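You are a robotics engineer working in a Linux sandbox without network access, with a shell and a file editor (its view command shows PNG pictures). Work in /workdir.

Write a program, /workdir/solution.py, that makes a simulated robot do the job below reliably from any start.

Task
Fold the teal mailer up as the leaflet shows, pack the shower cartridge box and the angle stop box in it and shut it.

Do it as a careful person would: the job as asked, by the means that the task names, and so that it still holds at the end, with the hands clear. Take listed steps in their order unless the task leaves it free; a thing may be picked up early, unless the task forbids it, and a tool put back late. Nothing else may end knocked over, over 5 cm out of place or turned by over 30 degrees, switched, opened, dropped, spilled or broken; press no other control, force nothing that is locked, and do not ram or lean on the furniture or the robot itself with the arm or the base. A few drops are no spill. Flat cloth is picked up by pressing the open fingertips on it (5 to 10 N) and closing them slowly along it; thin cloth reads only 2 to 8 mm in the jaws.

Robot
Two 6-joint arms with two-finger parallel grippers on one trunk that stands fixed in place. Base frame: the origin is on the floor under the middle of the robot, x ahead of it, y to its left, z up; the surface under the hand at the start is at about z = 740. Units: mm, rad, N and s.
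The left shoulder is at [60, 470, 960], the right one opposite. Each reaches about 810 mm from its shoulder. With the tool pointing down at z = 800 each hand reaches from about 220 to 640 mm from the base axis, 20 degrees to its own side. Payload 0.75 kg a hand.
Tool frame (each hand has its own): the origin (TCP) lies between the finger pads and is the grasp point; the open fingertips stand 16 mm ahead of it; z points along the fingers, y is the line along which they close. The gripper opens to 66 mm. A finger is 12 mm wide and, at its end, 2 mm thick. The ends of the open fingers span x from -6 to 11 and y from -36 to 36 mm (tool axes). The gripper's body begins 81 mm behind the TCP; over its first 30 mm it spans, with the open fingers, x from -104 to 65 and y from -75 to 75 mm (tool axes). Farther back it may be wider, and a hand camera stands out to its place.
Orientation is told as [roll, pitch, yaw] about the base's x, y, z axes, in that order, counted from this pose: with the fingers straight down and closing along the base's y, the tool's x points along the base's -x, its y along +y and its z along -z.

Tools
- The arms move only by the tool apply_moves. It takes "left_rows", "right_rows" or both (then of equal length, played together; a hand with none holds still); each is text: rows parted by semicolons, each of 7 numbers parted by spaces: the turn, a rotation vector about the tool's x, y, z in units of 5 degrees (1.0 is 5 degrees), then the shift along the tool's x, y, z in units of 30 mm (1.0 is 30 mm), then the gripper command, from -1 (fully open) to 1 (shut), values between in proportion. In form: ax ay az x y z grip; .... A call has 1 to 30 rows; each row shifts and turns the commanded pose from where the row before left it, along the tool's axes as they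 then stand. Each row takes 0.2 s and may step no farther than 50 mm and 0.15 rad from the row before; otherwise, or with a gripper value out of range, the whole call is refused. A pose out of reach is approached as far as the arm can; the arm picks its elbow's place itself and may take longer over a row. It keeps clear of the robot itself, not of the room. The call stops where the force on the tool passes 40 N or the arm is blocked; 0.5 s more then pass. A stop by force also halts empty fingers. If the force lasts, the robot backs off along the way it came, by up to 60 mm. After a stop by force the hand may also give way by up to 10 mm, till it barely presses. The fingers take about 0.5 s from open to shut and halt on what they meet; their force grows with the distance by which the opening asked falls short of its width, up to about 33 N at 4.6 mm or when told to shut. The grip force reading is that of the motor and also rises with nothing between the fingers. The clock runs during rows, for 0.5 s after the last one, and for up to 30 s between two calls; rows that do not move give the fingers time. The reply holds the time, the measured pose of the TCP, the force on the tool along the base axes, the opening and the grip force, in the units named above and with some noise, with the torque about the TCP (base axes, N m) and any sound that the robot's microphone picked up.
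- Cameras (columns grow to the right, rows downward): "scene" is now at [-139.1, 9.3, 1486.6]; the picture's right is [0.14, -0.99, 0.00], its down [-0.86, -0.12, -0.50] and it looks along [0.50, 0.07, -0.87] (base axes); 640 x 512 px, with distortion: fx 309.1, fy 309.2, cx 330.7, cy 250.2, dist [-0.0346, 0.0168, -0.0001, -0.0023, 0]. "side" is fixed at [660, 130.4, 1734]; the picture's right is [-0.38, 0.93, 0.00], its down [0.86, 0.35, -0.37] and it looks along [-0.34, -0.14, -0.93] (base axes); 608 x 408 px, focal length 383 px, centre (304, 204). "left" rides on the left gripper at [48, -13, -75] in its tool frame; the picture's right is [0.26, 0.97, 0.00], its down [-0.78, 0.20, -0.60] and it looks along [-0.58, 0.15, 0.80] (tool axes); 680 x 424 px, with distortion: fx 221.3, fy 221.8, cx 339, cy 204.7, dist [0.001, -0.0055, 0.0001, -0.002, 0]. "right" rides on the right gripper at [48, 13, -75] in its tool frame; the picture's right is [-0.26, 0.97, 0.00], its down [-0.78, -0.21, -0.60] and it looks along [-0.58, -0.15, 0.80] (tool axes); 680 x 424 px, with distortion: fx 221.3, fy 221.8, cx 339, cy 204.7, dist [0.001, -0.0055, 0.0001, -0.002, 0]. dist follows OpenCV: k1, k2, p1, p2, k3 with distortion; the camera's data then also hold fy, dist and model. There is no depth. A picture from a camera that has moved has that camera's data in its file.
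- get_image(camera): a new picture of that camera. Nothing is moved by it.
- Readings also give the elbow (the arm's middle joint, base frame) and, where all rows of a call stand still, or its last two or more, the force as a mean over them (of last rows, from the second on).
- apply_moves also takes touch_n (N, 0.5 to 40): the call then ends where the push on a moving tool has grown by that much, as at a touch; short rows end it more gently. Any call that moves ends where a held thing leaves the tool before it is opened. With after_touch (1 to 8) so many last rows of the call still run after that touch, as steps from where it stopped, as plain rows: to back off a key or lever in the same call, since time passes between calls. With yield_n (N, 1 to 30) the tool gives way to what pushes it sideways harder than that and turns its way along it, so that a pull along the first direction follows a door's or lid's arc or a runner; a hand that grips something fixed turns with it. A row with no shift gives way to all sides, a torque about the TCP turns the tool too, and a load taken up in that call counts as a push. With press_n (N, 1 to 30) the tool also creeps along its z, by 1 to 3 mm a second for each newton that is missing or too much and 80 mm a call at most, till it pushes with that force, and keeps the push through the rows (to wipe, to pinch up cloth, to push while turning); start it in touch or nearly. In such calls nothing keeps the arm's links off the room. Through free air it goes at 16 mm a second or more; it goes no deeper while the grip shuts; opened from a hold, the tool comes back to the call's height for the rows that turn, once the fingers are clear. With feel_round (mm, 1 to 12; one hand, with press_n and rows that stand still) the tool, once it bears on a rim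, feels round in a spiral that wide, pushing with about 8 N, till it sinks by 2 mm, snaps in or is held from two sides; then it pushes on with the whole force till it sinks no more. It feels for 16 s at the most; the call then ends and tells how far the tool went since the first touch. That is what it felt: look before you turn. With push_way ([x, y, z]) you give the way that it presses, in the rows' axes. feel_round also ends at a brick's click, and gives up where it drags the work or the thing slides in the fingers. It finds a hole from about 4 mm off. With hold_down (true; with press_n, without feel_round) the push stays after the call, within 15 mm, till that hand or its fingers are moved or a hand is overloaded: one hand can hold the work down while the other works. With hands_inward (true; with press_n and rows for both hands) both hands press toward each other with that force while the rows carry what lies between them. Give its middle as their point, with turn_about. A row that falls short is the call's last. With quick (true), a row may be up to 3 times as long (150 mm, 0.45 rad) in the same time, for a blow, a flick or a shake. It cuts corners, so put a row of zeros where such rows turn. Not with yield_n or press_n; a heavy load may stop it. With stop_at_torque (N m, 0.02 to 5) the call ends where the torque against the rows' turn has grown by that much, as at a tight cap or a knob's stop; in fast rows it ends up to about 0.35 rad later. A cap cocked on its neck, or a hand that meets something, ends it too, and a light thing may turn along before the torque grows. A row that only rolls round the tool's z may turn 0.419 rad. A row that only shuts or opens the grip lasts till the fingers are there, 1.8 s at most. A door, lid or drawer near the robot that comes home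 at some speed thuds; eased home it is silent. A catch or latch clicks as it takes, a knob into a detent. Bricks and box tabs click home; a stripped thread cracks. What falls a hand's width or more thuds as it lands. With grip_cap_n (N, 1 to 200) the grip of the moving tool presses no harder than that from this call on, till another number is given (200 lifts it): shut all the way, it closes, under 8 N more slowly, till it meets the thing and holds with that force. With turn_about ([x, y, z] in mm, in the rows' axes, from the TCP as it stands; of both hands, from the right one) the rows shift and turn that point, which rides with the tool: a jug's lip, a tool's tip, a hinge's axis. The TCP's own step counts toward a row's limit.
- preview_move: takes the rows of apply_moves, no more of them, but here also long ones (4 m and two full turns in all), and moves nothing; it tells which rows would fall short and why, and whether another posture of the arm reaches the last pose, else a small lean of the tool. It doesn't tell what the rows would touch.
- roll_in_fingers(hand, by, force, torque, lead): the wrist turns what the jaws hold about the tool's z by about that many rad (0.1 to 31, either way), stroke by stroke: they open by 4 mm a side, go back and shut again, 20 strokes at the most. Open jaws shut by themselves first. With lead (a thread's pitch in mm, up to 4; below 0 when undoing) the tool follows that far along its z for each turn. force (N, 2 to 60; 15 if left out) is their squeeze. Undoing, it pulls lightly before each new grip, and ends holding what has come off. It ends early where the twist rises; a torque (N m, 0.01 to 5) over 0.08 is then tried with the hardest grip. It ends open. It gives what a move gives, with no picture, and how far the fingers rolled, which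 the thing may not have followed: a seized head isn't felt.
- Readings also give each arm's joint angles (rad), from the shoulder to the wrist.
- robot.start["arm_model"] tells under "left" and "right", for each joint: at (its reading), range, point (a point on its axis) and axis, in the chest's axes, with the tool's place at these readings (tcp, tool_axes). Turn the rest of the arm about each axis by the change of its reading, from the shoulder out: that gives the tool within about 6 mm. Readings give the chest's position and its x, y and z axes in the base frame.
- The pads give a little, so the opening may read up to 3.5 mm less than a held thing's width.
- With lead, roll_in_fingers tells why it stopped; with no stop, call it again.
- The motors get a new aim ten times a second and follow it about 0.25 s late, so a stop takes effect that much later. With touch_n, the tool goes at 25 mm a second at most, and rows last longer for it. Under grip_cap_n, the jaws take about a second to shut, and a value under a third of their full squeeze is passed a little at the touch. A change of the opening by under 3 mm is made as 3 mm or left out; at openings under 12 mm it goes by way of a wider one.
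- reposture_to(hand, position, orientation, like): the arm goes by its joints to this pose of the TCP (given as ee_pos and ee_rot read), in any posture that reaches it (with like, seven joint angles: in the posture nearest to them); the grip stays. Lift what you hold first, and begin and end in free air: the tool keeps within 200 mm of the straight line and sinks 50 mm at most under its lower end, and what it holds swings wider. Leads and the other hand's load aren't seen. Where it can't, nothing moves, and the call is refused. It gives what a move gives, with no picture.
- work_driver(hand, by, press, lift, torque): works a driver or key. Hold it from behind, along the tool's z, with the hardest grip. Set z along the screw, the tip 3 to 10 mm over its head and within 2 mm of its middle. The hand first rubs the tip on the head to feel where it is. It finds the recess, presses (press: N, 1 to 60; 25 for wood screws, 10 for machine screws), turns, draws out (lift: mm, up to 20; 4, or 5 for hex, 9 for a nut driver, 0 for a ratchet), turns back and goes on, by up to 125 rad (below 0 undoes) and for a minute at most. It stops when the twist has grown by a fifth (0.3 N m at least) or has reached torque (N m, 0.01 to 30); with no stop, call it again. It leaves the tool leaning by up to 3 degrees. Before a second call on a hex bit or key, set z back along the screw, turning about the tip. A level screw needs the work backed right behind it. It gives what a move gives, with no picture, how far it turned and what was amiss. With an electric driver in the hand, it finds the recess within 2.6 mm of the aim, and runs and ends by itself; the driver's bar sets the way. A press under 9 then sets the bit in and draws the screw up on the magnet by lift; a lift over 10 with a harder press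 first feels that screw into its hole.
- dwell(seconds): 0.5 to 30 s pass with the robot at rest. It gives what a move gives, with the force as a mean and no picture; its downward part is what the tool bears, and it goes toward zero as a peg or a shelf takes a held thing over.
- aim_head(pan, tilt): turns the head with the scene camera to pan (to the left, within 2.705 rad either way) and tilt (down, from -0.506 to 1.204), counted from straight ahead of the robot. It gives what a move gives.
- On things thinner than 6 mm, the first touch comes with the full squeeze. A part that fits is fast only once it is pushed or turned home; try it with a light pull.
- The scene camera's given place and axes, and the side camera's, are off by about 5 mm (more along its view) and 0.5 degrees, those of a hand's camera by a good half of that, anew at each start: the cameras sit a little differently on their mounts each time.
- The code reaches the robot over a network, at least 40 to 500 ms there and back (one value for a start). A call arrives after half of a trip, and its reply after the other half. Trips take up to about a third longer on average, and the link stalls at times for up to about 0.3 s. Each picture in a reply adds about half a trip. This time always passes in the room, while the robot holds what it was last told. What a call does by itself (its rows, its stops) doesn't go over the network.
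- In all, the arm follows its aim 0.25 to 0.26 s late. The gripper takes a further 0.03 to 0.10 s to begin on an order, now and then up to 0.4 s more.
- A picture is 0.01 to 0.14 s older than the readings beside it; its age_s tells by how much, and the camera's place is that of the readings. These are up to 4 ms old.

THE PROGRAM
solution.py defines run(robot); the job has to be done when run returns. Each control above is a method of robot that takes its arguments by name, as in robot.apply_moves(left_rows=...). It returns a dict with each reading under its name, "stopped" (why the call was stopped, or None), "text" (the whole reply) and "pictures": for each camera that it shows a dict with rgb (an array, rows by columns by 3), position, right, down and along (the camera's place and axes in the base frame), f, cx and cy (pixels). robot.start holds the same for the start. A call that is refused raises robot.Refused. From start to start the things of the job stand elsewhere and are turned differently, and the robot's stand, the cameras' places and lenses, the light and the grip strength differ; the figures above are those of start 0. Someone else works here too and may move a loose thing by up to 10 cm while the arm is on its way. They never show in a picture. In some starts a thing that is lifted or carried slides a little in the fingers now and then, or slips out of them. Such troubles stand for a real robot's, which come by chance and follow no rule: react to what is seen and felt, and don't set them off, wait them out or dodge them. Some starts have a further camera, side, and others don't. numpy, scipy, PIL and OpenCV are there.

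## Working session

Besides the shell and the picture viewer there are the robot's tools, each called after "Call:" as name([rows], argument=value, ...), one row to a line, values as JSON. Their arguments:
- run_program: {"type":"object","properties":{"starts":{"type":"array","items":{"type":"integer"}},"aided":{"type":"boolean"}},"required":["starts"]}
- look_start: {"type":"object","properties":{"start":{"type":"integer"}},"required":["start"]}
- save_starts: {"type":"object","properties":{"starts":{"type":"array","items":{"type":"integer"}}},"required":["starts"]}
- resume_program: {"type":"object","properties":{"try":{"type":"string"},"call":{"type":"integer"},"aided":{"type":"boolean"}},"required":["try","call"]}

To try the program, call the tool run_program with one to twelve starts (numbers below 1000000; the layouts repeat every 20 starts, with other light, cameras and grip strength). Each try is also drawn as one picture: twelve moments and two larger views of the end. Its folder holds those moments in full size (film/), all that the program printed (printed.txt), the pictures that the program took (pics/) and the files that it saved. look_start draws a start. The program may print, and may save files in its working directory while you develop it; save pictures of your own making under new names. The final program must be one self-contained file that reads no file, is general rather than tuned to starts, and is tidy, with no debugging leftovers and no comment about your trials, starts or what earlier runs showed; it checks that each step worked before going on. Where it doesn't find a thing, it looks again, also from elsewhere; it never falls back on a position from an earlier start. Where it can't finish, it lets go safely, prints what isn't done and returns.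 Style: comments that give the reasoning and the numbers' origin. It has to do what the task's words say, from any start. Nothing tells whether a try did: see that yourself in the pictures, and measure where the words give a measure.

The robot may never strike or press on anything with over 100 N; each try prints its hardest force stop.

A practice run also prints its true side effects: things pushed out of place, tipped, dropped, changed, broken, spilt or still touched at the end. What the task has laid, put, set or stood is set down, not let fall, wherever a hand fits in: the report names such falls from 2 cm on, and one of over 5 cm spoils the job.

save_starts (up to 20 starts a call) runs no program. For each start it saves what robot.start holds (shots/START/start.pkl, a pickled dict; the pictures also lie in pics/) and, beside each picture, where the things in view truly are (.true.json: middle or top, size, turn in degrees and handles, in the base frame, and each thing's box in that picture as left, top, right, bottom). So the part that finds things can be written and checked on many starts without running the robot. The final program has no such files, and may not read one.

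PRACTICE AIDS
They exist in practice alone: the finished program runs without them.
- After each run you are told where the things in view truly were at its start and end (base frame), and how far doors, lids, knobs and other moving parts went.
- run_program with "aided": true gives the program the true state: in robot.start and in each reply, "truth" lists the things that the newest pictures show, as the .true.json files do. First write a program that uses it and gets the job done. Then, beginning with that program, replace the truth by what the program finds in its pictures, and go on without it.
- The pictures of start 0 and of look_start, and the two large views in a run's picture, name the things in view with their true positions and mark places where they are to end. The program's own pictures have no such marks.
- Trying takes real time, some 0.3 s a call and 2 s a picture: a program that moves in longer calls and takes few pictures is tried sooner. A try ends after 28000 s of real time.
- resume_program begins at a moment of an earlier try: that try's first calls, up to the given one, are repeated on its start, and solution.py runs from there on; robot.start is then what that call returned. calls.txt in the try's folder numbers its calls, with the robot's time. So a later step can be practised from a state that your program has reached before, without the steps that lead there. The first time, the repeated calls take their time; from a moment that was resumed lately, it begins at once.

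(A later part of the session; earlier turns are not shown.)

Call:
run_program(starts=[200,201,202,203,204,207,208,210,211,213,214,216], aided=true)

```text
start 200: the program ran to its end; ended at 963 s after 379 calls; force stops 0; side effects: none; picture: runs/057_start200/film.png
truly, at the start (base frame, mm): teal mailer middle [404.0, -1.0, 741.0], turned -122.0 degrees; shower cartridge box middle [502.0, 275.0, 757.0], turned 131.0 degrees; teal mailer inside top [408.0, -3.0, 743.0], turned -122.0 degrees; angle stop box middle [326.0, -323.0, 756.0], turned 99.0 degrees; teal mailer left front ear middle [401.0, 135.0, 741.0], turned to -0.0 degrees (shut 90.0, open 0.0); teal mailer left outer wall middle [468.0, 100.0, 741.0], turned to -0.0 degrees (shut 90.0, open 0.0); teal mailer left wall top middle [484.0, 124.0, 741.0], turned to -0.0 degrees (shut 90.0, open 0.0); teal mailer front wall middle [339.0, 41.0, 741.0], turned to 0.0 degrees (shut 90.0, open 0.0); teal mailer left inner wall middle [499.0, 148.0, 741.0], turned to 0.0 degrees (shut 90.0, open 0.0); teal mailer left back ear middle [528.0, 53.0, 741.0], turned to 0.0 degrees (shut 90.0, open 0.0); teal mailer right inner wall middle [310.0, -149.0, 741.0], turned to 0.0 degrees (shut 90.0, open 0.0); teal mailer right wall top middle [325.0, -125.0, 741.0], turned to -0.0 degrees (shut 90.0, open 0.0); teal mailer right outer wall middle [340.0, -101.0, 741.0], turned to -0.0 degrees (shut 90.0, open 0.0); teal mailer back wall middle [469.0, -42.0, 741.0], turned to -0.0 degrees (shut 90.0, open 0.0); teal mailer right back ear middle [408.0, -136.0, 741.0], turned to 0.0 degrees (shut 90.0, open 0.0); teal mailer right front ear middle [280.0, -55.0, 741.0], turned to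 -0.0 degrees (shut 90.0, open 0.0)
truly, at the end (base frame, mm): teal mailer middle [356.0, 26.0, 741.0], turned -103.0 degrees; shower cartridge box middle [492.0, 332.0, 757.0], turned -180.0 degrees; teal mailer inside top [360.0, 25.0, 743.0], turned -103.0 degrees; angle stop box middle [488.0, -373.0, 756.0], turned 0.0 degrees; teal mailer right lid wing middle [401.0, -87.0, 842.0], turned to 7.0 degrees (shut 90.0, open 0.0); teal mailer right inner wall middle [334.0, -75.0, 804.0], turned to 67.0 degrees (shut 90.0, open 0.0); teal mailer right wall top middle [329.0, -94.0, 787.0], turned to 23.7 degrees (shut 90.0, open 0.0); teal mailer left lid wing middle [445.0, 109.0, 842.0], turned to 5.0 degrees (shut 90.0, open 0.0); teal mailer left front ear middle [341.0, 124.0, 770.0], turned to 81.3 degrees (shut 90.0, open 0.0); teal mailer right outer wall middle [332.0, -80.0, 763.0], turned to 55.3 degrees (shut 90.0, open 0.0); teal mailer right back ear middle [369.0, -70.0, 769.0], turned to 87.9 degrees (shut 90.0, open 0.0); teal mailer right front ear middle [301.0, -56.0, 770.0], turned to 85.4 degrees (shut 90.0, open 0.0); teal mailer left back ear middle [409.0, 109.0, 769.0], turned to 82.6 degrees (shut 90.0, open 0.0); teal mailer tuck flap middle [438.0, 7.0, 911.0], turned to 0.0 degrees (shut 90.0, open 0.0); teal mailer left outer wall middle [382.0, 142.0, 742.0], turned to 0.3 degrees (shut 90.0, open 0.0); teal mailer lid middle [424.0, 10.0, 841.0], turned to -0.7 degrees (shut 90.0, open 0.0)
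truly, parts that move: teal mailer left front ear turns from 90 (shut) to 0 (open) degrees: -0 at the start, -0 to 147.8 on the way, 81.3 at the end; teal mailer left outer wall turns from 90 (shut) to 0 (open) degrees: -0 at the start, -0 to 2.9 on the way, 0.3 at the end; teal mailer left wall top turns from 90 (shut) to 0 (open) degrees: -0 at the start, -0 to 0.2 on the way, 0.1 at the end; teal mailer front wall turns from 90 (shut) to 0 (open) degrees: 0 at the start, 0 to 129.2 on the way, 91.6 at the end; teal mailer left inner wall turns from 90 (shut) to 0 (open) degrees: 0 at the start, 0 to 0 on the way, 0 at the end; teal mailer left back ear turns from 90 (shut) to 0 (open) degrees: 0 at the start, -2.3 to 141.8 on the way, 82.6 at the end; teal mailer right inner wall turns from 90 (shut) to 0 (open) degrees: 0 at the start, 0 to 116.3 on the way, 67 at the end; teal mailer right wall top turns from 90 (shut) to 0 (open) degrees: -0 at the start, -0 to 72.7 on the way, 23.7 at the end
TROUBLE rolling the right inner wall in did not work ['fold_box:1653', 'fold_side:1634', 'repeat:1594']
#349 rolling the right inner wall in: fel=84 front=91 rr=29 back=91 ber=88 wr=7 lid=-1 (356 25 741 y-102 t0)
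#379 rolling the right inner wall in: fel=81 front=92 rr=24 (356 26 741 y-103 t0)
END 379 fel=81 front=92 bel=83 ir=67 rr=24 or=55 back=91 ber=88 fer=85 wr=7 lid=-1 wl=5 M=(356 26 741 y-103 t0)

start 201: the program ran to its end; ended at 583 s after 229 calls; force stops 0; side effects: none; picture: runs/057_start201/film.png
truly, at the start (base frame, mm): teal mailer middle [416.0, -28.0, 741.0], turned -24.0 degrees; shower cartridge box middle [460.0, 250.0, 757.0], turned -22.0 degrees; teal mailer inside top [417.0, -24.0, 743.0], turned -24.0 degrees; angle stop box middle [311.0, -308.0, 756.0], turned 32.0 degrees; teal mailer left back ear middle [343.0, 86.0, 741.0], turned to 0.0 degrees (shut 90.0, open 0.0); teal mailer left lid wing middle [385.0, 153.0, 741.0], turned to 0.0 degrees (shut 90.0, open 0.0); teal mailer left wall top middle [280.0, 31.0, 741.0], turned to -0.0 degrees (shut 90.0, open 0.0); teal mailer left outer wall middle [307.0, 20.0, 741.0], turned to -0.0 degrees (shut 90.0, open 0.0); teal mailer right front ear middle [488.0, -142.0, 741.0], turned to -0.0 degrees (shut 90.0, open 0.0); teal mailer left inner wall middle [254.0, 42.0, 741.0], turned to -0.0 degrees (shut 90.0, open 0.0); teal mailer back wall middle [447.0, 43.0, 741.0], turned to -0.0 degrees (shut 90.0, open 0.0); teal mailer front wall middle [385.0, -98.0, 741.0], turned to 0.0 degrees (shut 90.0, open 0.0); teal mailer lid middle [477.0, 112.0, 741.0], turned to -0.0 degrees (shut 90.0, open 0.0); teal mailer tuck flap middle [506.0, 177.0, 741.0], turned to -0.0 degrees (shut 90.0, open 0.0); teal mailer left front ear middle [283.0, -52.0, 741.0], turned to -0.0 degrees (shut 90.0, open 0.0); teal mailer right outer wall middle [525.0, -76.0, 741.0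], turned to -0.0 degrees (shut 90.0, open 0.0)
truly, at the end (base frame, mm): teal mailer middle [370.0, 19.0, 742.0], turned -74.0 degrees; shower cartridge box middle [494.0, 337.0, 757.0], turned -1.0 degrees; teal mailer inside top [374.0, 20.0, 743.0], turned -74.0 degrees; angle stop box middle [490.0, -376.0, 756.0], turned -1.0 degrees; teal mailer right front ear middle [347.0, -104.0, 766.0], turned to -0.9 degrees (shut 90.0, open 0.0); teal mailer left front ear middle [286.0, 111.0, 766.0], turned to -0.9 degrees (shut 90.0, open 0.0); teal mailer left outer wall middle [337.0, 133.0, 742.0], turned to 0.1 degrees (shut 90.0, open 0.0); teal mailer left wall top middle [329.0, 161.0, 742.0], turned to 0.3 degrees (shut 90.0, open 0.0); teal mailer left inner wall middle [322.0, 188.0, 742.0], turned to 0.3 degrees (shut 90.0, open 0.0); teal mailer right wall top middle [410.0, -123.0, 742.0], turned to 0.5 degrees (shut 90.0, open 0.0); teal mailer left back ear middle [412.0, 147.0, 742.0], turned to 0.0 degrees (shut 90.0, open 0.0); teal mailer right outer wall middle [403.0, -96.0, 742.0], turned to 0.2 degrees (shut 90.0, open 0.0); teal mailer right inner wall middle [418.0, -150.0, 742.0], turned to 0.5 degrees (shut 90.0, open 0.0); teal mailer front wall middle [317.0, 4.0, 767.0], turned to 81.1 degrees (shut 90.0, open 0.0); teal mailer back wall middle [444.0, 40.0, 741.0], turned to 0.2 degrees (shut 90.0, open 0.0); teal mailer right back ear middle [473.0, -68.0, 742.0], turned to 0.9 degrees (shut 90.0, open 0.0)
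truly, parts that move: teal mailer left back ear turns from 90 (shut) to 0 (open) degrees: 0 at the start, 0 to 0.1 on the way, 0 at the end; teal mailer left lid wing turns from 90 (shut) to 0 (open) degrees: 0 at the start, 0 to 0.1 on the way, 0.1 at the end; teal mailer left wall top turns from 90 (shut) to 0 (open) degrees: -0 at the start, -0 to 0.3 on the way, 0.3 at the end; teal mailer left outer wall turns from 90 (shut) to 0 (open) degrees: -0 at the start, -0 to 0.2 on the way, 0.1 at the end; teal mailer right front ear turns from 90 (shut) to 0 (open) degrees: -0 at the start, -6.7 to -0 on the way, -0.9 at the end; teal mailer left inner wall turns from 90 (shut) to 0 (open) degrees: -0 at the start, -0 to 0.4 on the way, 0.3 at the end; teal mailer back wall turns from 90 (shut) to 0 (open) degrees: -0 at the start, -0 to 0.2 on the way, 0.2 at the end; teal mailer front wall turns from 90 (shut) to 0 (open) degrees: 0 at the start, 0 to 137.8 on the way, 81.1 at the end
lifting the back wall: the right hand cannot reach [384. -35. 842.]
lifting the back wall: the right hand cannot reach [385. -35. 842.]
lifting the back wall: the right hand cannot reach [387. -32. 842.]
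TROUBLE lifting the back wall did not work ['fold_box:1647', 'repeat:1594']
#215 lifting the back wall: front=81 (368 16 742 y-74 t0)
#229 lifting the back wall:  (370 19 742 y-74 t0)
END 229 fer=-1 front=81 fel=-1 ber=1 M=(370 19 742 y-74 t0)

start 202: the program ran to its end; ended at 1440 s after 527 calls; force stops 0; side effects: none; picture: runs/057_start202/film.png
truly, at the start (base frame, mm): teal mailer middle [402.0, 60.0, 741.0], turned -75.0 degrees; shower cartridge box middle [311.0, 343.0, 757.0], turned -133.0 degrees; teal mailer inside top [406.0, 61.0, 743.0], turned -75.0 degrees; angle stop box middle [256.0, -370.0, 756.0], turned 118.0 degrees; teal mailer right front ear middle [357.0, -67.0, 741.0], turned to -0.0 degrees (shut 90.0, open 0.0); teal mailer right wall top middle [439.0, -83.0, 741.0], turned to -0.0 degrees (shut 90.0, open 0.0); teal mailer right outer wall middle [432.0, -55.0, 741.0], turned to -0.0 degrees (shut 90.0, open 0.0); teal mailer right inner wall middle [446.0, -110.0, 741.0], turned to 0.0 degrees (shut 90.0, open 0.0); teal mailer left inner wall middle [358.0, 231.0, 741.0], turned to 0.0 degrees (shut 90.0, open 0.0); teal mailer left wall top middle [365.0, 203.0, 741.0], turned to -0.0 degrees (shut 90.0, open 0.0); teal mailer front wall middle [328.0, 41.0, 741.0], turned to 0.0 degrees (shut 90.0, open 0.0); teal mailer left outer wall middle [372.0, 175.0, 741.0], turned to -0.0 degrees (shut 90.0, open 0.0); teal mailer left back ear middle [447.0, 188.0, 741.0], turned to 0.0 degrees (shut 90.0, open 0.0); teal mailer left front ear middle [301.0, 150.0, 741.0], turned to -0.0 degrees (shut 90.0, open 0.0); teal mailer right back ear middle [503.0, -29.0, 741.0], turned to 0.0 degrees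 (shut 90.0, open 0.0); teal mailer left lid wing middle [525.0, 196.0, 741.0], turned to 0.0 degrees (shut 90.0, open 0.0)
truly, at the end (base frame, mm): teal mailer middle [383.0, -1.0, 741.0], turned -92.0 degrees; shower cartridge box middle [416.0, 31.0, 760.0], turned 88.0 degrees; teal mailer inside top [387.0, -1.0, 743.0], turned -92.0 degrees; angle stop box middle [398.0, -37.0, 759.0], turned -15.0 degrees; teal mailer right lid wing middle [397.0, -83.0, 833.0], turned to 90.0 degrees (shut 90.0, open 0.0); teal mailer left lid wing middle [402.0, 83.0, 833.0], turned to 82.1 degrees (shut 90.0, open 0.0); teal mailer right wall top middle [381.0, -91.0, 792.0], turned to 94.9 degrees (shut 90.0, open 0.0); teal mailer left wall top middle [386.0, 89.0, 792.0], turned to 94.3 degrees (shut 90.0, open 0.0); teal mailer right front ear middle [351.0, -90.0, 766.0], turned to 89.4 degrees (shut 90.0, open 0.0); teal mailer left front ear middle [356.0, 90.0, 766.0], turned to 89.4 degrees (shut 90.0, open 0.0); teal mailer tuck flap middle [396.0, -1.0, 907.0], turned to -17.2 degrees (shut 90.0, open 0.0); teal mailer right outer wall middle [380.0, -94.0, 767.0], turned to 89.5 degrees (shut 90.0, open 0.0); teal mailer right inner wall middle [381.0, -87.0, 767.0], turned to 84.3 degrees (shut 90.0, open 0.0); teal mailer left outer wall middle [386.0, 93.0, 767.0], turned to 89.5 degrees (shut 90.0, open 0.0); teal mailer left inner wall middle [386.0, 86.0, 767.0], turned to 84.9 degrees (shut 90.0, open 0.0); teal mailer right back ear middle [410.0, -92.0, 766.0], turned to 89.4 degrees (shut 90.0, open 0.0)
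truly, parts that move: teal mailer right front ear turns from 90 (shut) to 0 (open) degrees: -0 at the start, -1.4 to 145.1 on the way, 89.4 at the end; teal mailer right wall top turns from 90 (shut) to 0 (open) degrees: -0 at the start, -0 to 95.3 on the way, 94.9 at the end; teal mailer right outer wall turns from 90 (shut) to 0 (open) degrees: -0 at the start, -0.1 to 96.2 on the way, 89.5 at the end; teal mailer right inner wall turns from 90 (shut) to 0 (open) degrees: 0 at the start, 0 to 110.7 on the way, 84.3 at the end; teal mailer left inner wall turns from 90 (shut) to 0 (open) degrees: 0 at the start, 0 to 109.7 on the way, 84.9 at the end; teal mailer left wall top turns from 90 (shut) to 0 (open) degrees: -0 at the start, -0 to 94.8 on the way, 94.3 at the end; teal mailer front wall turns from 90 (shut) to 0 (open) degrees: 0 at the start, 0 to 135 on the way, 89.4 at the end; teal mailer left outer wall turns from 90 (shut) to 0 (open) degrees: -0 at the start, -0.1 to 90.8 on the way, 89.5 at the end
folding the tuck flap: the right hand cannot reach [-306.  584.  864.]
folding the tuck flap: the right hand cannot reach [-306.  584.  864.]
folding the tuck flap: the right hand cannot reach [-306.  584.  864.]
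TROUBLE folding the tuck flap did not work ['shut_box:1681', 'repeat:1594']
#521 folding the tuck flap:  (383 -1 741 y-92 t0)
#527 folding the tuck flap:  (383 -1 741 y-92 t0)
END 527 fer=89 rr=95 or=90 ir=84 il=85 rl=94 front=89 ol=90 bel=89 fel=89 ber=89 wl=82 back=89 lid=23 tuck=-17 wr=90 M=(383 -1 741 y-92 t0)

start 203: the program ran to its end; ended at 1328 s after 555 calls; force stops 0; side effects: none; picture: runs/057_start203/film.png
truly, at the start (base frame, mm): teal mailer middle [358.0, -99.0, 741.0], turned 19.0 degrees; shower cartridge box middle [346.0, 382.0, 757.0], turned 163.0 degrees; teal mailer inside top [357.0, -95.0, 743.0], turned 19.0 degrees; angle stop box middle [437.0, -299.0, 756.0], turned 116.0 degrees; teal mailer tuck flap middle [283.0, 112.0, 741.0], turned to -0.0 degrees (shut 90.0, open 0.0); teal mailer right lid wing middle [401.0, 79.0, 741.0], turned to 0.0 degrees (shut 90.0, open 0.0); teal mailer lid middle [307.0, 45.0, 741.0], turned to -0.0 degrees (shut 90.0, open 0.0); teal mailer front wall middle [384.0, -171.0, 741.0], turned to 0.0 degrees (shut 90.0, open 0.0); teal mailer back wall middle [332.0, -26.0, 741.0], turned to -0.0 degrees (shut 90.0, open 0.0); teal mailer right back ear middle [438.0, 10.0, 741.0], turned to 0.0 degrees (shut 90.0, open 0.0); teal mailer left front ear middle [278.0, -208.0, 741.0], turned to -0.0 degrees (shut 90.0, open 0.0); teal mailer left lid wing middle [212.0, 12.0, 741.0], turned to 0.0 degrees (shut 90.0, open 0.0); teal mailer left outer wall middle [246.0, -139.0, 741.0], turned to -0.0 degrees (shut 90.0, open 0.0); teal mailer right front ear middle [489.0, -133.0, 741.0], turned to -0.0 degrees (shut 90.0, open 0.0); teal mailer left wall top middle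 [219.0, -148.0, 741.0], turned to -0.0 degrees (shut 90.0, open 0.0); teal mailer left back ear middle [227.0, -65.0, 741.0], turned to 0.0 degrees (shut 90.0, open 0.0)
truly, at the end (base frame, mm): teal mailer middle [424.0, -33.0, 742.0], turned -97.0 degrees; shower cartridge box middle [458.0, -10.0, 760.0], turned 83.0 degrees; teal mailer inside top [428.0, -34.0, 743.0], turned -97.0 degrees; angle stop box middle [424.0, -78.0, 759.0], turned -11.0 degrees; teal mailer right lid wing middle [425.0, -115.0, 828.0], turned to 91.5 degrees (shut 90.0, open 0.0); teal mailer right wall top middle [412.0, -123.0, 792.0], turned to 94.9 degrees (shut 90.0, open 0.0); teal mailer right front ear middle [383.0, -119.0, 766.0], turned to 89.4 degrees (shut 90.0, open 0.0); teal mailer right outer wall middle [412.0, -126.0, 767.0], turned to 89.5 degrees (shut 90.0, open 0.0); teal mailer right inner wall middle [413.0, -119.0, 767.0], turned to 84.3 degrees (shut 90.0, open 0.0); teal mailer right back ear middle [441.0, -126.0, 766.0], turned to 89.4 degrees (shut 90.0, open 0.0); teal mailer left lid wing middle [463.0, 63.0, 836.0], turned to 4.5 degrees (shut 90.0, open 0.0); teal mailer tuck flap middle [419.0, -33.0, 900.0], turned to -4.9 degrees (shut 90.0, open 0.0); teal mailer left wall top middle [435.0, 56.0, 792.0], turned to 94.9 degrees (shut 90.0, open 0.0); teal mailer left front ear middle [406.0, 60.0, 766.0], turned to 89.4 degrees (shut 90.0, open 0.0); teal mailer lid middle [451.0, -37.0, 836.0], turned to 29.1 degrees (shut 90.0, open 0.0); teal mailer left outer wall middle [436.0, 60.0, 767.0], turned to 89.5 degrees (shut 90.0, open 0.0)
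truly, parts that move: teal mailer tuck flap turns from 90 (shut) to 0 (open) degrees: -0 at the start, -16.6 to -0 on the way, -4.9 at the end; teal mailer right lid wing turns from 90 (shut) to 0 (open) degrees: 0 at the start, -2 to 152.8 on the way, 91.5 at the end; teal mailer lid turns from 90 (shut) to 0 (open) degrees: -0 at the start, -5.2 to 45.9 on the way, 29.1 at the end; teal mailer front wall turns from 90 (shut) to 0 (open) degrees: 0 at the start, 0 to 134.1 on the way, 89.5 at the end; teal mailer back wall turns from 90 (shut) to 0 (open) degrees: -0 at the start, -0 to 92.8 on the way, 89.5 at the end; teal mailer right back ear turns from 90 (shut) to 0 (open) degrees: 0 at the start, -1 to 146.8 on the way, 89.4 at the end; teal mailer left front ear turns from 90 (shut) to 0 (open) degrees: -0 at the start, -0.1 to 147.3 on the way, 89.4 at the end; teal mailer left lid wing turns from 90 (shut) to 0 (open) degrees: 0 at the start, 0 to 19.9 on the way, 4.5 at the end
folding the tuck flap: the right hand cannot reach [436.  55. 864.]
folding the tuck flap: the right hand cannot reach [436.  56. 864.]
folding the tuck flap: the right hand cannot reach [436.  56. 864.]
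TROUBLE folding the tuck flap did not work ['shut_box:1681', 'repeat:1594']
#543 folding the tuck flap:  (424 -33 742 y-97 t0)
#555 folding the tuck flap:  (424 -33 742 y-97 t0)
END 555 tuck=-5 wr=92 lid=29 front=90 back=90 ber=89 fel=89 wl=4 ol=90 fer=89 rl=95 bel=89 il=84 or=90 rr=95 ir=84 M=(424 -33 742 y-97 t0)

start 204: the program ran to its end; ended at 914 s after 382 calls; force stops 5, the hardest at 48 N; side effects: none; picture: runs/057_start204/film.png
truly, at the start (base frame, mm): teal mailer middle [424.0, -47.0, 741.0], turned -151.0 degrees; shower cartridge box middle [475.0, 375.0, 757.0], turned -70.0 degrees; teal mailer inside top [426.0, -51.0, 743.0], turned -151.0 degrees; angle stop box middle [242.0, -294.0, 756.0], turned -167.0 degrees; teal mailer right back ear middle [361.0, -167.0, 741.0], turned to 0.0 degrees (shut 90.0, open 0.0); teal mailer right lid wing middle [409.0, -230.0, 741.0], turned to 0.0 degrees (shut 90.0, open 0.0); teal mailer right outer wall middle [319.0, -104.0, 741.0], turned to -0.0 degrees (shut 90.0, open 0.0); teal mailer right wall top middle [294.0, -118.0, 741.0], turned to -0.0 degrees (shut 90.0, open 0.0); teal mailer back wall middle [461.0, -115.0, 741.0], turned to -0.0 degrees (shut 90.0, open 0.0); teal mailer right inner wall middle [269.0, -131.0, 741.0], turned to 0.0 degrees (shut 90.0, open 0.0); teal mailer lid middle [497.0, -181.0, 741.0], turned to -0.0 degrees (shut 90.0, open 0.0); teal mailer right front ear middle [289.0, -34.0, 741.0], turned to -0.0 degrees (shut 90.0, open 0.0); teal mailer tuck flap middle [531.0, -244.0, 741.0], turned to -0.0 degrees (shut 90.0, open 0.0); teal mailer front wall middle [387.0, 20.0, 741.0], turned to 0.0 degrees (shut 90.0, open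 0.0); teal mailer left front ear middle [486.0, 73.0, 741.0], turned to -0.0 degrees (shut 90.0, open 0.0); teal mailer left lid wing middle [585.0, -134.0, 741.0], turned to 0.0 degrees (shut 90.0, open 0.0)
truly, at the end (base frame, mm): teal mailer middle [389.0, 36.0, 741.0], turned -95.0 degrees; shower cartridge box middle [494.0, 336.0, 757.0], turned 0.0 degrees; teal mailer inside top [393.0, 36.0, 743.0], turned -95.0 degrees; angle stop box middle [491.0, -377.0, 756.0], turned -179.0 degrees; teal mailer right inner wall middle [380.0, -69.0, 802.0], turned to 79.7 degrees (shut 90.0, open 0.0); teal mailer left front ear middle [364.0, 131.0, 769.0], turned to 84.4 degrees (shut 90.0, open 0.0); teal mailer right wall top middle [379.0, -89.0, 786.0], turned to 13.0 degrees (shut 90.0, open 0.0); teal mailer left lid wing middle [466.0, 130.0, 842.0], turned to 1.7 degrees (shut 90.0, open 0.0); teal mailer right lid wing middle [448.0, -70.0, 842.0], turned to 3.0 degrees (shut 90.0, open 0.0); teal mailer right front ear middle [349.0, -52.0, 769.0], turned to 86.7 degrees (shut 90.0, open 0.0); teal mailer left back ear middle [431.0, 126.0, 769.0], turned to 81.6 degrees (shut 90.0, open 0.0); teal mailer right outer wall middle [380.0, -72.0, 762.0], turned to 53.4 degrees (shut 90.0, open 0.0); teal mailer front wall middle [334.0, 41.0, 766.0], turned to 81.6 degrees (shut 90.0, open 0.0); teal mailer tuck flap middle [469.0, 29.0, 912.0], turned to -0.0 degrees (shut 90.0, open 0.0); teal mailer left outer wall middle [400.0, 155.0, 742.0], turned to 0.6 degrees (shut 90.0, open 0.0); teal mailer lid middle [457.0, 30.0, 841.0], turned to 0.3 degrees (shut 90.0, open 0.0)
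truly, parts that move: teal mailer right back ear turns from 90 (shut) to 0 (open) degrees: 0 at the start, -3.5 to 146.7 on the way, 87.7 at the end; teal mailer right lid wing turns from 90 (shut) to 0 (open) degrees: 0 at the start, -1.5 to 6.7 on the way, 3 at the end; teal mailer right outer wall turns from 90 (shut) to 0 (open) degrees: -0 at the start, -0.1 to 93.2 on the way, 53.4 at the end; teal mailer right wall top turns from 90 (shut) to 0 (open) degrees: -0 at the start, -0 to 29.9 on the way, 13 at the end; teal mailer back wall turns from 90 (shut) to 0 (open) degrees: -0 at the start, -0 to 92.8 on the way, 90.5 at the end; teal mailer right inner wall turns from 90 (shut) to 0 (open) degrees: 0 at the start, 0 to 144.1 on the way, 79.7 at the end; teal mailer lid turns from 90 (shut) to 0 (open) degrees: -0 at the start, -6.2 to 6.6 on the way, 0.3 at the end; teal mailer right front ear turns from 90 (shut) to 0 (open) degrees: -0 at the start, -4.5 to 145.2 on the way, 86.7 at the end
TROUBLE rolling the right inner wall in did not work ['fold_box:1653', 'fold_side:1634', 'repeat:1594']
#350 rolling the right inner wall in: ber=88 wr=3 back=91 ir=80 lid=1 front=82 fel=86 ol=1 (389 37 741 y-95 t0)
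#382 rolling the right inner wall in: back=90 fel=84 bel=82 (389 36 741 y-95 t0)
END 382 ber=88 wr=3 or=53 rr=13 back=90 ir=80 fer=87 front=82 fel=84 wl=2 ol=1 bel=82 M=(389 36 741 y-95 t0)

start 207: the program ran to its end; ended at 1124 s after 462 calls; force stops 0; side effects: none; picture: runs/057_start207/film.png
truly, at the start (base frame, mm): teal mailer middle [490.0, 40.0, 741.0], turned 88.0 degrees; shower cartridge box middle [314.0, 315.0, 757.0], turned -68.0 degrees; teal mailer inside top [486.0, 40.0, 743.0], turned 88.0 degrees; angle stop box middle [548.0, -311.0, 756.0], turned -163.0 degrees; teal mailer left lid wing middle [334.0, -56.0, 741.0], turned to 0.0 degrees (shut 90.0, open 0.0); teal mailer left back ear middle [412.0, -70.0, 741.0], turned to 0.0 degrees (shut 90.0, open 0.0); teal mailer right lid wing middle [340.0, 144.0, 741.0], turned to 0.0 degrees (shut 90.0, open 0.0); teal mailer right back ear middle [418.0, 154.0, 741.0], turned to 0.0 degrees (shut 90.0, open 0.0); teal mailer left wall top middle [486.0, -108.0, 741.0], turned to -0.0 degrees (shut 90.0, open 0.0); teal mailer left inner wall middle [485.0, -136.0, 741.0], turned to 0.0 degrees (shut 90.0, open 0.0); teal mailer lid middle [338.0, 44.0, 741.0], turned to -0.0 degrees (shut 90.0, open 0.0); teal mailer left outer wall middle [487.0, -79.0, 741.0], turned to -0.0 degrees (shut 90.0, open 0.0); teal mailer right wall top middle [494.0, 188.0, 741.0], turned to -0.0 degrees (shut 90.0, open 0.0); teal mailer right inner wall middle [495.0, 216.0, 741.0], turned to 0.0 degrees (shut 90.0, open 0.0); teal mailer right outer wall middle [494.0, 159.0, 741.0], turned to -0.0 degrees (shut 90.0, open 0.0); teal mailer tuck flap middle [266.0, 46.0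, 741.0], turned to -0.0 degrees (shut 90.0, open 0.0)
truly, at the end (base frame, mm): teal mailer middle [352.0, 8.0, 741.0], turned -89.0 degrees; shower cartridge box middle [493.0, 332.0, 757.0], turned 0.0 degrees; teal mailer inside top [356.0, 8.0, 743.0], turned -89.0 degrees; angle stop box middle [498.0, -377.0, 756.0], turned -178.0 degrees; teal mailer left lid wing middle [426.0, 109.0, 840.0], turned to 0.5 degrees (shut 90.0, open 0.0); teal mailer right inner wall middle [353.0, -95.0, 801.0], turned to 73.6 degrees (shut 90.0, open 0.0); teal mailer right wall top middle [354.0, -116.0, 786.0], turned to 24.4 degrees (shut 90.0, open 0.0); teal mailer right lid wing middle [429.0, -91.0, 841.0], turned to 3.6 degrees (shut 90.0, open 0.0); teal mailer left front ear middle [315.0, 103.0, 769.0], turned to 73.2 degrees (shut 90.0, open 0.0); teal mailer left back ear middle [385.0, 104.0, 769.0], turned to 74.8 degrees (shut 90.0, open 0.0); teal mailer right front ear middle [320.0, -84.0, 769.0], turned to 86.8 degrees (shut 90.0, open 0.0); teal mailer right outer wall middle [353.0, -101.0, 762.0], turned to 53.9 degrees (shut 90.0, open 0.0); teal mailer right back ear middle [388.0, -82.0, 770.0], turned to 88.1 degrees (shut 90.0, open 0.0); teal mailer left outer wall middle [349.0, 127.0, 742.0], turned to 0.7 degrees (shut 90.0, open 0.0); teal mailer left wall top middle [349.0, 156.0, 742.0], turned to 0.2 degrees (shut 90.0, open 0.0); teal mailer left inner wall middle [348.0, 184.0, 743.0], turned to 0.0 degrees (shut 90.0, open 0.0)
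truly, parts that move: teal mailer left lid wing turns from 90 (shut) to 0 (open) degrees: 0 at the start, 0 to 6.9 on the way, 0.5 at the end; teal mailer left back ear turns from 90 (shut) to 0 (open) degrees: 0 at the start, -1.4 to 142.8 on the way, 74.8 at the end; teal mailer right lid wing turns from 90 (shut) to 0 (open) degrees: 0 at the start, -1.3 to 5.6 on the way, 3.6 at the end; teal mailer right back ear turns from 90 (shut) to 0 (open) degrees: 0 at the start, -1.4 to 147.3 on the way, 88.1 at the end; teal mailer left wall top turns from 90 (shut) to 0 (open) degrees: -0 at the start, -0 to 0.2 on the way, 0.2 at the end; teal mailer left inner wall turns from 90 (shut) to 0 (open) degrees: 0 at the start, 0 to 0 on the way, 0 at the end; teal mailer lid turns from 90 (shut) to 0 (open) degrees: -0 at the start, -18.4 to 6.6 on the way, -5.1 at the end; teal mailer left outer wall turns from 90 (shut) to 0 (open) degrees: -0 at the start, -0 to 2.7 on the way, 0.7 at the end
TROUBLE rolling the right inner wall in did not work ['fold_box:1653', 'fold_side:1634', 'repeat:1594']
#430 rolling the right inner wall in: bel=74 lid=-5 rr=29 back=93 front=90 fel=72 (351 7 741 y-89 t0)
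#462 rolling the right inner wall in: bel=75 rr=24 front=91 fel=73 (352 8 741 y-89 t0)
END 462 bel=75 wr=4 ber=88 lid=-5 ol=1 rr=24 ir=74 or=54 back=93 fer=87 front=91 fel=73 M=(352 8 741 y-89 t0)

start 208: the program ran to its end; ended at 1478 s after 583 calls; force stops 0; side effects: none; picture: runs/057_start208/film.png
truly, at the start (base frame, mm): teal mailer middle [367.0, -35.0, 741.0], turned -109.0 degrees; shower cartridge box middle [486.0, 309.0, 757.0], turned -95.0 degrees; teal mailer inside top [370.0, -36.0, 743.0], turned -109.0 degrees; angle stop box middle [446.0, -330.0, 756.0], turned -8.0 degrees; teal mailer right back ear middle [401.0, -165.0, 741.0], turned to 0.0 degrees (shut 90.0, open 0.0); teal mailer left front ear middle [332.0, 96.0, 741.0], turned to -0.0 degrees (shut 90.0, open 0.0); teal mailer right outer wall middle [328.0, -147.0, 741.0], turned to -0.0 degrees (shut 90.0, open 0.0); teal mailer right wall top middle [318.0, -174.0, 741.0], turned to -0.0 degrees (shut 90.0, open 0.0); teal mailer right inner wall middle [309.0, -201.0, 741.0], turned to 0.0 degrees (shut 90.0, open 0.0); teal mailer left wall top middle [415.0, 105.0, 741.0], turned to -0.0 degrees (shut 90.0, open 0.0); teal mailer left outer wall middle [406.0, 78.0, 741.0], turned to -0.0 degrees (shut 90.0, open 0.0); teal mailer left inner wall middle [424.0, 132.0, 741.0], turned to 0.0 degrees (shut 90.0, open 0.0); teal mailer right lid wing middle [479.0, -180.0, 741.0], turned to 0.0 degrees (shut 90.0, open 0.0); teal mailer back wall middle [439.0, -60.0, 741.0], turned to -0.0 degrees (shut 90.0, open 0.0); teal mailer right front ear middle [258.0, -116.0, 741.0], turned to -0.0 degrees (shut 90.0, open 0.0); teal mailer front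 wall middle [294.0, -9.0, 741.0], turned to 0.0 degrees (shut 90.0, open 0.0)
truly, at the end (base frame, mm): teal mailer middle [346.0, -6.0, 742.0], turned -84.0 degrees; shower cartridge box middle [348.0, 27.0, 760.0], turned -83.0 degrees; teal mailer inside top [350.0, -6.0, 743.0], turned -84.0 degrees; angle stop box middle [356.0, -35.0, 759.0], turned -172.0 degrees; teal mailer right lid wing middle [354.0, -87.0, 806.0], turned to 91.7 degrees (shut 90.0, open 0.0); teal mailer left lid wing middle [336.0, 75.0, 806.0], turned to 89.7 degrees (shut 90.0, open 0.0); teal mailer right wall top middle [356.0, -96.0, 792.0], turned to 94.9 degrees (shut 90.0, open 0.0); teal mailer left wall top middle [336.0, 83.0, 792.0], turned to 94.7 degrees (shut 90.0, open 0.0); teal mailer right outer wall middle [357.0, -99.0, 767.0], turned to 89.5 degrees (shut 90.0, open 0.0); teal mailer right front ear middle [328.0, -99.0, 765.0], turned to 89.4 degrees (shut 90.0, open 0.0); teal mailer tuck flap middle [295.0, -12.0, 855.0], turned to 19.4 degrees (shut 90.0, open 0.0); teal mailer right inner wall middle [356.0, -92.0, 767.0], turned to 84.2 degrees (shut 90.0, open 0.0); teal mailer left outer wall middle [336.0, 87.0, 767.0], turned to 89.5 degrees (shut 90.0, open 0.0); teal mailer left inner wall middle [337.0, 80.0, 767.0], turned to 84.5 degrees (shut 90.0, open 0.0); teal mailer left back ear middle [365.0, 87.0, 765.0], turned to 89.4 degrees (shut 90.0, open 0.0); teal mailer right back ear middle [385.0, -93.0, 765.0], turned to 89.4 degrees (shut 90.0, open 0.0)
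truly, parts that move: teal mailer right back ear turns from 90 (shut) to 0 (open) degrees: 0 at the start, -1.6 to 149.1 on the way, 89.4 at the end; teal mailer left front ear turns from 90 (shut) to 0 (open) degrees: -0 at the start, -0.9 to 151.1 on the way, 89.4 at the end; teal mailer right outer wall turns from 90 (shut) to 0 (open) degrees: -0 at the start, -0.1 to 94.6 on the way, 89.5 at the end; teal mailer right wall top turns from 90 (shut) to 0 (open) degrees: -0 at the start, -0 to 98.7 on the way, 94.9 at the end; teal mailer right inner wall turns from 90 (shut) to 0 (open) degrees: 0 at the start, 0 to 111.5 on the way, 84.2 at the end; teal mailer left wall top turns from 90 (shut) to 0 (open) degrees: -0 at the start, -0 to 98.4 on the way, 94.7 at the end; teal mailer left outer wall turns from 90 (shut) to 0 (open) degrees: -0 at the start, -0.1 to 90.5 on the way, 89.5 at the end; teal mailer left inner wall turns from 90 (shut) to 0 (open) degrees: 0 at the start, 0 to 109.2 on the way, 84.5 at the end
TROUBLE pressing the lid shut did not work ['shut_box:1684', 'repeat:1594']
#562 pressing the lid shut: rr=94 ir=85 back=91 lid=54 tuck=40 (346 -5 741 y-84 t0)
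#583 pressing the lid shut: rr=95 ir=84 back=90 lid=55 tuck=19 (346 -6 742 y-84 t0)
END 583 ber=89 fel=89 or=90 rr=95 ir=84 rl=95 ol=90 il=84 wr=92 back=90 fer=89 front=91 bel=89 wl=90 lid=55 tuck=19 M=(346 -6 742 y-84 t0)

start 210: the program ran to its end; ended at 503 s after 224 calls; force stops 0; side effects: none; picture: runs/057_start210/film.png
truly, at the start (base frame, mm): teal mailer middle [417.0, -20.0, 741.0], turned -149.0 degrees; shower cartridge box middle [569.0, 288.0, 757.0], turned -104.0 degrees; teal mailer inside top [420.0, -24.0, 743.0], turned -149.0 degrees; angle stop box middle [447.0, -310.0, 756.0], turned 75.0 degrees; teal mailer front wall middle [378.0, 45.0, 741.0], turned to 0.0 degrees (shut 90.0, open 0.0); teal mailer right front ear middle [282.0, -14.0, 741.0], turned to -0.0 degrees (shut 90.0, open 0.0); teal mailer left front ear middle [474.0, 103.0, 741.0], turned to -0.0 degrees (shut 90.0, open 0.0); teal mailer right back ear middle [361.0, -143.0, 741.0], turned to 0.0 degrees (shut 90.0, open 0.0); teal mailer right inner wall middle [267.0, -112.0, 741.0], turned to 0.0 degrees (shut 90.0, open 0.0); teal mailer right wall top middle [291.0, -97.0, 741.0], turned to 0.0 degrees (shut 90.0, open 0.0); teal mailer right outer wall middle [316.0, -82.0, 741.0], turned to -0.0 degrees (shut 90.0, open 0.0); teal mailer right lid wing middle [412.0, -203.0, 741.0], turned to 0.0 degrees (shut 90.0, open 0.0); teal mailer left outer wall middle [519.0, 42.0, 741.0], turned to -0.0 degrees (shut 90.0, open 0.0); teal mailer left wall top middle [544.0, 57.0, 741.0], turned to -0.0 degrees (shut 90.0, open 0.0); teal mailer back wall middle [458.0, -86.0, 741.0], turned to -0.0 degrees (shut 90.0, open 0.0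); teal mailer lid middle [497.0, -150.0, 741.0], turned to -0.0 degrees (shut 90.0, open 0.0)
truly, at the end (base frame, mm): teal mailer middle [327.0, 153.0, 742.0], turned -165.0 degrees; shower cartridge box middle [494.0, 339.0, 757.0], turned 1.0 degrees; teal mailer inside top [328.0, 149.0, 743.0], turned -165.0 degrees; angle stop box middle [497.0, -368.0, 756.0], turned 0.0 degrees; teal mailer front wall middle [312.0, 208.0, 766.0], turned to 77.0 degrees (shut 90.0, open 0.0); teal mailer back wall middle [347.0, 78.0, 742.0], turned to -0.3 degrees (shut 90.0, open 0.0); teal mailer tuck flap middle [385.0, -64.0, 742.0], turned to -0.1 degrees (shut 90.0, open 0.0); teal mailer left front ear middle [421.0, 237.0, 765.0], turned to -1.3 degrees (shut 90.0, open 0.0); teal mailer right front ear middle [204.0, 179.0, 765.0], turned to -1.4 degrees (shut 90.0, open 0.0); teal mailer left outer wall middle [442.0, 183.0, 742.0], turned to -0.2 degrees (shut 90.0, open 0.0); teal mailer right outer wall middle [212.0, 122.0, 742.0], turned to 0.1 degrees (shut 90.0, open 0.0); teal mailer left back ear middle [455.0, 109.0, 742.0], turned to -0.1 degrees (shut 90.0, open 0.0); teal mailer right back ear middle [238.0, 50.0, 742.0], turned to 1.1 degrees (shut 90.0, open 0.0); teal mailer right lid wing middle [270.0, -22.0, 742.0], turned to 1.1 degrees (shut 90.0, open 0.0); teal mailer lid middle [367.0, 5.0, 742.0], turned to 0.3 degrees (shut 90.0, open 0.0); teal mailer left wall top middle [470.0, 191.0, 742.0], turned to 0.2 degrees (shut 90.0, open 0.0)
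truly, parts that move: teal mailer front wall turns from 90 (shut) to 0 (open) degrees: 0 at the start, 0 to 135.3 on the way, 77 at the end; teal mailer right front ear turns from 90 (shut) to 0 (open) degrees: -0 at the start, -1.9 to -0 on the way, -1.4 at the end; teal mailer left front ear turns from 90 (shut) to 0 (open) degrees: -0 at the start, -1.9 to -0 on the way, -1.3 at the end; teal mailer right back ear turns from 90 (shut) to 0 (open) degrees: 0 at the start, 0 to 1.3 on the way, 1.1 at the end; teal mailer right inner wall turns from 90 (shut) to 0 (open) degrees: 0 at the start, 0 to 0 on the way, 0 at the end; teal mailer right wall top turns from 90 (shut) to 0 (open) degrees: 0 at the start, 0 to 1.2 on the way, 1 at the end; teal mailer right outer wall turns from 90 (shut) to 0 (open) degrees: -0 at the start, -0 to 0.9 on the way, 0.1 at the end; teal mailer right lid wing turns from 90 (shut) to 0 (open) degrees: 0 at the start, 0 to 1.1 on the way, 1.1 at the end
lifting the back wall: the left hand cannot reach [403.  93. 813.]
lifting the back wall: the left hand cannot reach [403.  92. 813.]
lifting the back wall: the left hand cannot reach [403.  92. 813.]
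TROUBLE lifting the back wall did not work ['fold_box:1647', 'repeat:1594']
#218 lifting the back wall:  (327 153 742 y-165 t0)
#224 lifting the back wall:  (327 153 742 y-165 t0)
END 224 front=77 fer=-1 fel=-1 ber=1 rr=1 wr=1 M=(327 153 742 y-165 t0)

start 211: the program ran to its end; ended at 1423 s after 587 calls; force stops 0; side effects: none; picture: runs/057_start211/film.png
truly, at the start (base frame, mm): teal mailer middle [326.0, -75.0, 741.0], turned -74.0 degrees; shower cartridge box middle [273.0, 240.0, 757.0], turned -54.0 degrees; teal mailer inside top [329.0, -73.0, 743.0], turned -74.0 degrees; angle stop box middle [273.0, -314.0, 756.0], turned -64.0 degrees; teal mailer left back ear middle [367.0, 54.0, 741.0], turned to 0.0 degrees (shut 90.0, open 0.0); teal mailer left wall top middle [284.0, 67.0, 741.0], turned to -0.0 degrees (shut 90.0, open 0.0); teal mailer left outer wall middle [292.0, 40.0, 741.0], turned to -0.0 degrees (shut 90.0, open 0.0); teal mailer left inner wall middle [277.0, 94.0, 741.0], turned to 0.0 degrees (shut 90.0, open 0.0); teal mailer left lid wing middle [445.0, 64.0, 741.0], turned to 0.0 degrees (shut 90.0, open 0.0); teal mailer left front ear middle [222.0, 12.0, 741.0], turned to -0.0 degrees (shut 90.0, open 0.0); teal mailer back wall middle [400.0, -53.0, 741.0], turned to -0.0 degrees (shut 90.0, open 0.0); teal mailer lid middle [472.0, -32.0, 741.0], turned to -0.0 degrees (shut 90.0, open 0.0); teal mailer front wall middle [252.0, -96.0, 741.0], turned to 0.0 degrees (shut 90.0, open 0.0); teal mailer tuck flap middle [541.0, -12.0, 741.0], turned to -0.0 degrees (shut 90.0, open 0.0); teal mailer right front ear middle [284.0, -203.0, 741.0], turned to -0.0 degrees (shut 90.0, open 0.0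); teal mailer right outer wall middle [359.0, -189.0, 741.0], turned to -0.0 degrees (shut 90.0, open 0.0)
truly, at the end (base frame, mm): teal mailer middle [356.0, -2.0, 741.0], turned -96.0 degrees; shower cartridge box middle [359.0, 31.0, 760.0], turned -96.0 degrees; teal mailer inside top [360.0, -2.0, 743.0], turned -96.0 degrees; angle stop box middle [354.0, -51.0, 759.0], turned 174.0 degrees; turned post middle [380.0, -685.0, 805.0], turned -90.0 degrees; teal mailer right wall top middle [347.0, -91.0, 792.0], turned to 93.9 degrees (shut 90.0, open 0.0); teal mailer left wall top middle [365.0, 88.0, 792.0], turned to 94.8 degrees (shut 90.0, open 0.0); ball finial middle [260.0, -690.0, 762.0], turned -90.0 degrees; teal mailer right outer wall middle [346.0, -95.0, 767.0], turned to 89.5 degrees (shut 90.0, open 0.0); teal mailer right back ear middle [375.0, -94.0, 765.0], turned to 89.4 degrees (shut 90.0, open 0.0); teal mailer left front ear middle [336.0, 91.0, 766.0], turned to 89.4 degrees (shut 90.0, open 0.0); teal mailer left outer wall middle [366.0, 91.0, 767.0], turned to 89.5 degrees (shut 90.0, open 0.0); teal mailer right inner wall middle [347.0, -88.0, 767.0], turned to 85.3 degrees (shut 90.0, open 0.0); teal mailer right front ear middle [317.0, -88.0, 766.0], turned to 89.4 degrees (shut 90.0, open 0.0); teal mailer right lid wing middle [348.0, -83.0, 772.0], turned to 91.1 degrees (shut 90.0, open 0.0); teal mailer left inner wall middle [365.0, 84.0, 767.0], turned to 84.4 degrees (shut 90.0, open 0.0)
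truly, parts that move: teal mailer left back ear turns from 90 (shut) to 0 (open) degrees: 0 at the start, -0.6 to 142.8 on the way, 89.4 at the end; teal mailer left wall top turns from 90 (shut) to 0 (open) degrees: -0 at the start, -0 to 98.5 on the way, 94.8 at the end; teal mailer left outer wall turns from 90 (shut) to 0 (open) degrees: -0 at the start, -0.1 to 90.5 on the way, 89.5 at the end; teal mailer left inner wall turns from 90 (shut) to 0 (open) degrees: 0 at the start, 0 to 109.1 on the way, 84.4 at the end; teal mailer left lid wing turns from 90 (shut) to 0 (open) degrees: 0 at the start, -2.3 to 151.7 on the way, 90.7 at the end; teal mailer left front ear turns from 90 (shut) to 0 (open) degrees: -0 at the start, -4.2 to 147.3 on the way, 89.4 at the end; teal mailer back wall turns from 90 (shut) to 0 (open) degrees: -0 at the start, -0 to 91.5 on the way, 90.9 at the end; teal mailer lid turns from 90 (shut) to 0 (open) degrees: -0 at the start, -5.6 to 91.5 on the way, 91.3 at the end
#562 leading the tuck flap in: back=89 lid=72 tuck=100 ir=85 rr=94 (356 -2 741 y-96 t0)
#586 pressing the lid shut: back=91 lid=91 front=89 tuck=88 (356 -2 741 y-96 t0)
END 587 bel=89 rl=95 ol=90 il=84 wl=91 fel=89 back=91 lid=91 front=89 tuck=88 fer=89 or=90 ir=85 rr=94 ber=89 wr=91 M=(356 -2 741 y-96 t0)

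start 213: the program ran to its end; ended at 1694 s after 726 calls; force stops 0; side effects: none; picture: runs/057_start213/film.png
truly, at the start (base frame, mm): teal mailer middle [390.0, 57.0, 741.0], turned 153.0 degrees; shower cartridge box middle [488.0, 237.0, 757.0], turned 171.0 degrees; teal mailer inside top [388.0, 53.0, 743.0], turned 153.0 degrees; angle stop box middle [576.0, -293.0, 756.0], turned 42.0 degrees; teal mailer tuck flap middle [287.0, -142.0, 741.0], turned to -0.0 degrees (shut 90.0, open 0.0); teal mailer lid middle [320.0, -78.0, 741.0], turned to -0.0 degrees (shut 90.0, open 0.0); teal mailer left lid wing middle [408.0, -125.0, 741.0], turned to 0.0 degrees (shut 90.0, open 0.0); teal mailer back wall middle [355.0, -12.0, 741.0], turned to -0.0 degrees (shut 90.0, open 0.0); teal mailer right lid wing middle [230.0, -33.0, 741.0], turned to 0.0 degrees (shut 90.0, open 0.0); teal mailer left back ear middle [455.0, -62.0, 741.0], turned to 0.0 degrees (shut 90.0, open 0.0); teal mailer right back ear middle [256.0, 42.0, 741.0], turned to 0.0 degrees (shut 90.0, open 0.0); teal mailer left outer wall middle [496.0, 2.0, 741.0], turned to -0.0 degrees (shut 90.0, open 0.0); teal mailer left wall top middle [521.0, -11.0, 741.0], turned to -0.0 degrees (shut 90.0, open 0.0); teal mailer left inner wall middle [546.0, -24.0, 741.0], turned to 0.0 degrees (shut 90.0, open 0.0); teal mailer right outer wall middle [285.0, 112.0, 741.0], turned to -0.0 degrees (shut 90.0, open 0.0); teal mailer right wall top middle [259.0, 125.0, 741.0], turned to -0.0 degrees (shut 90.0, open 0.0)
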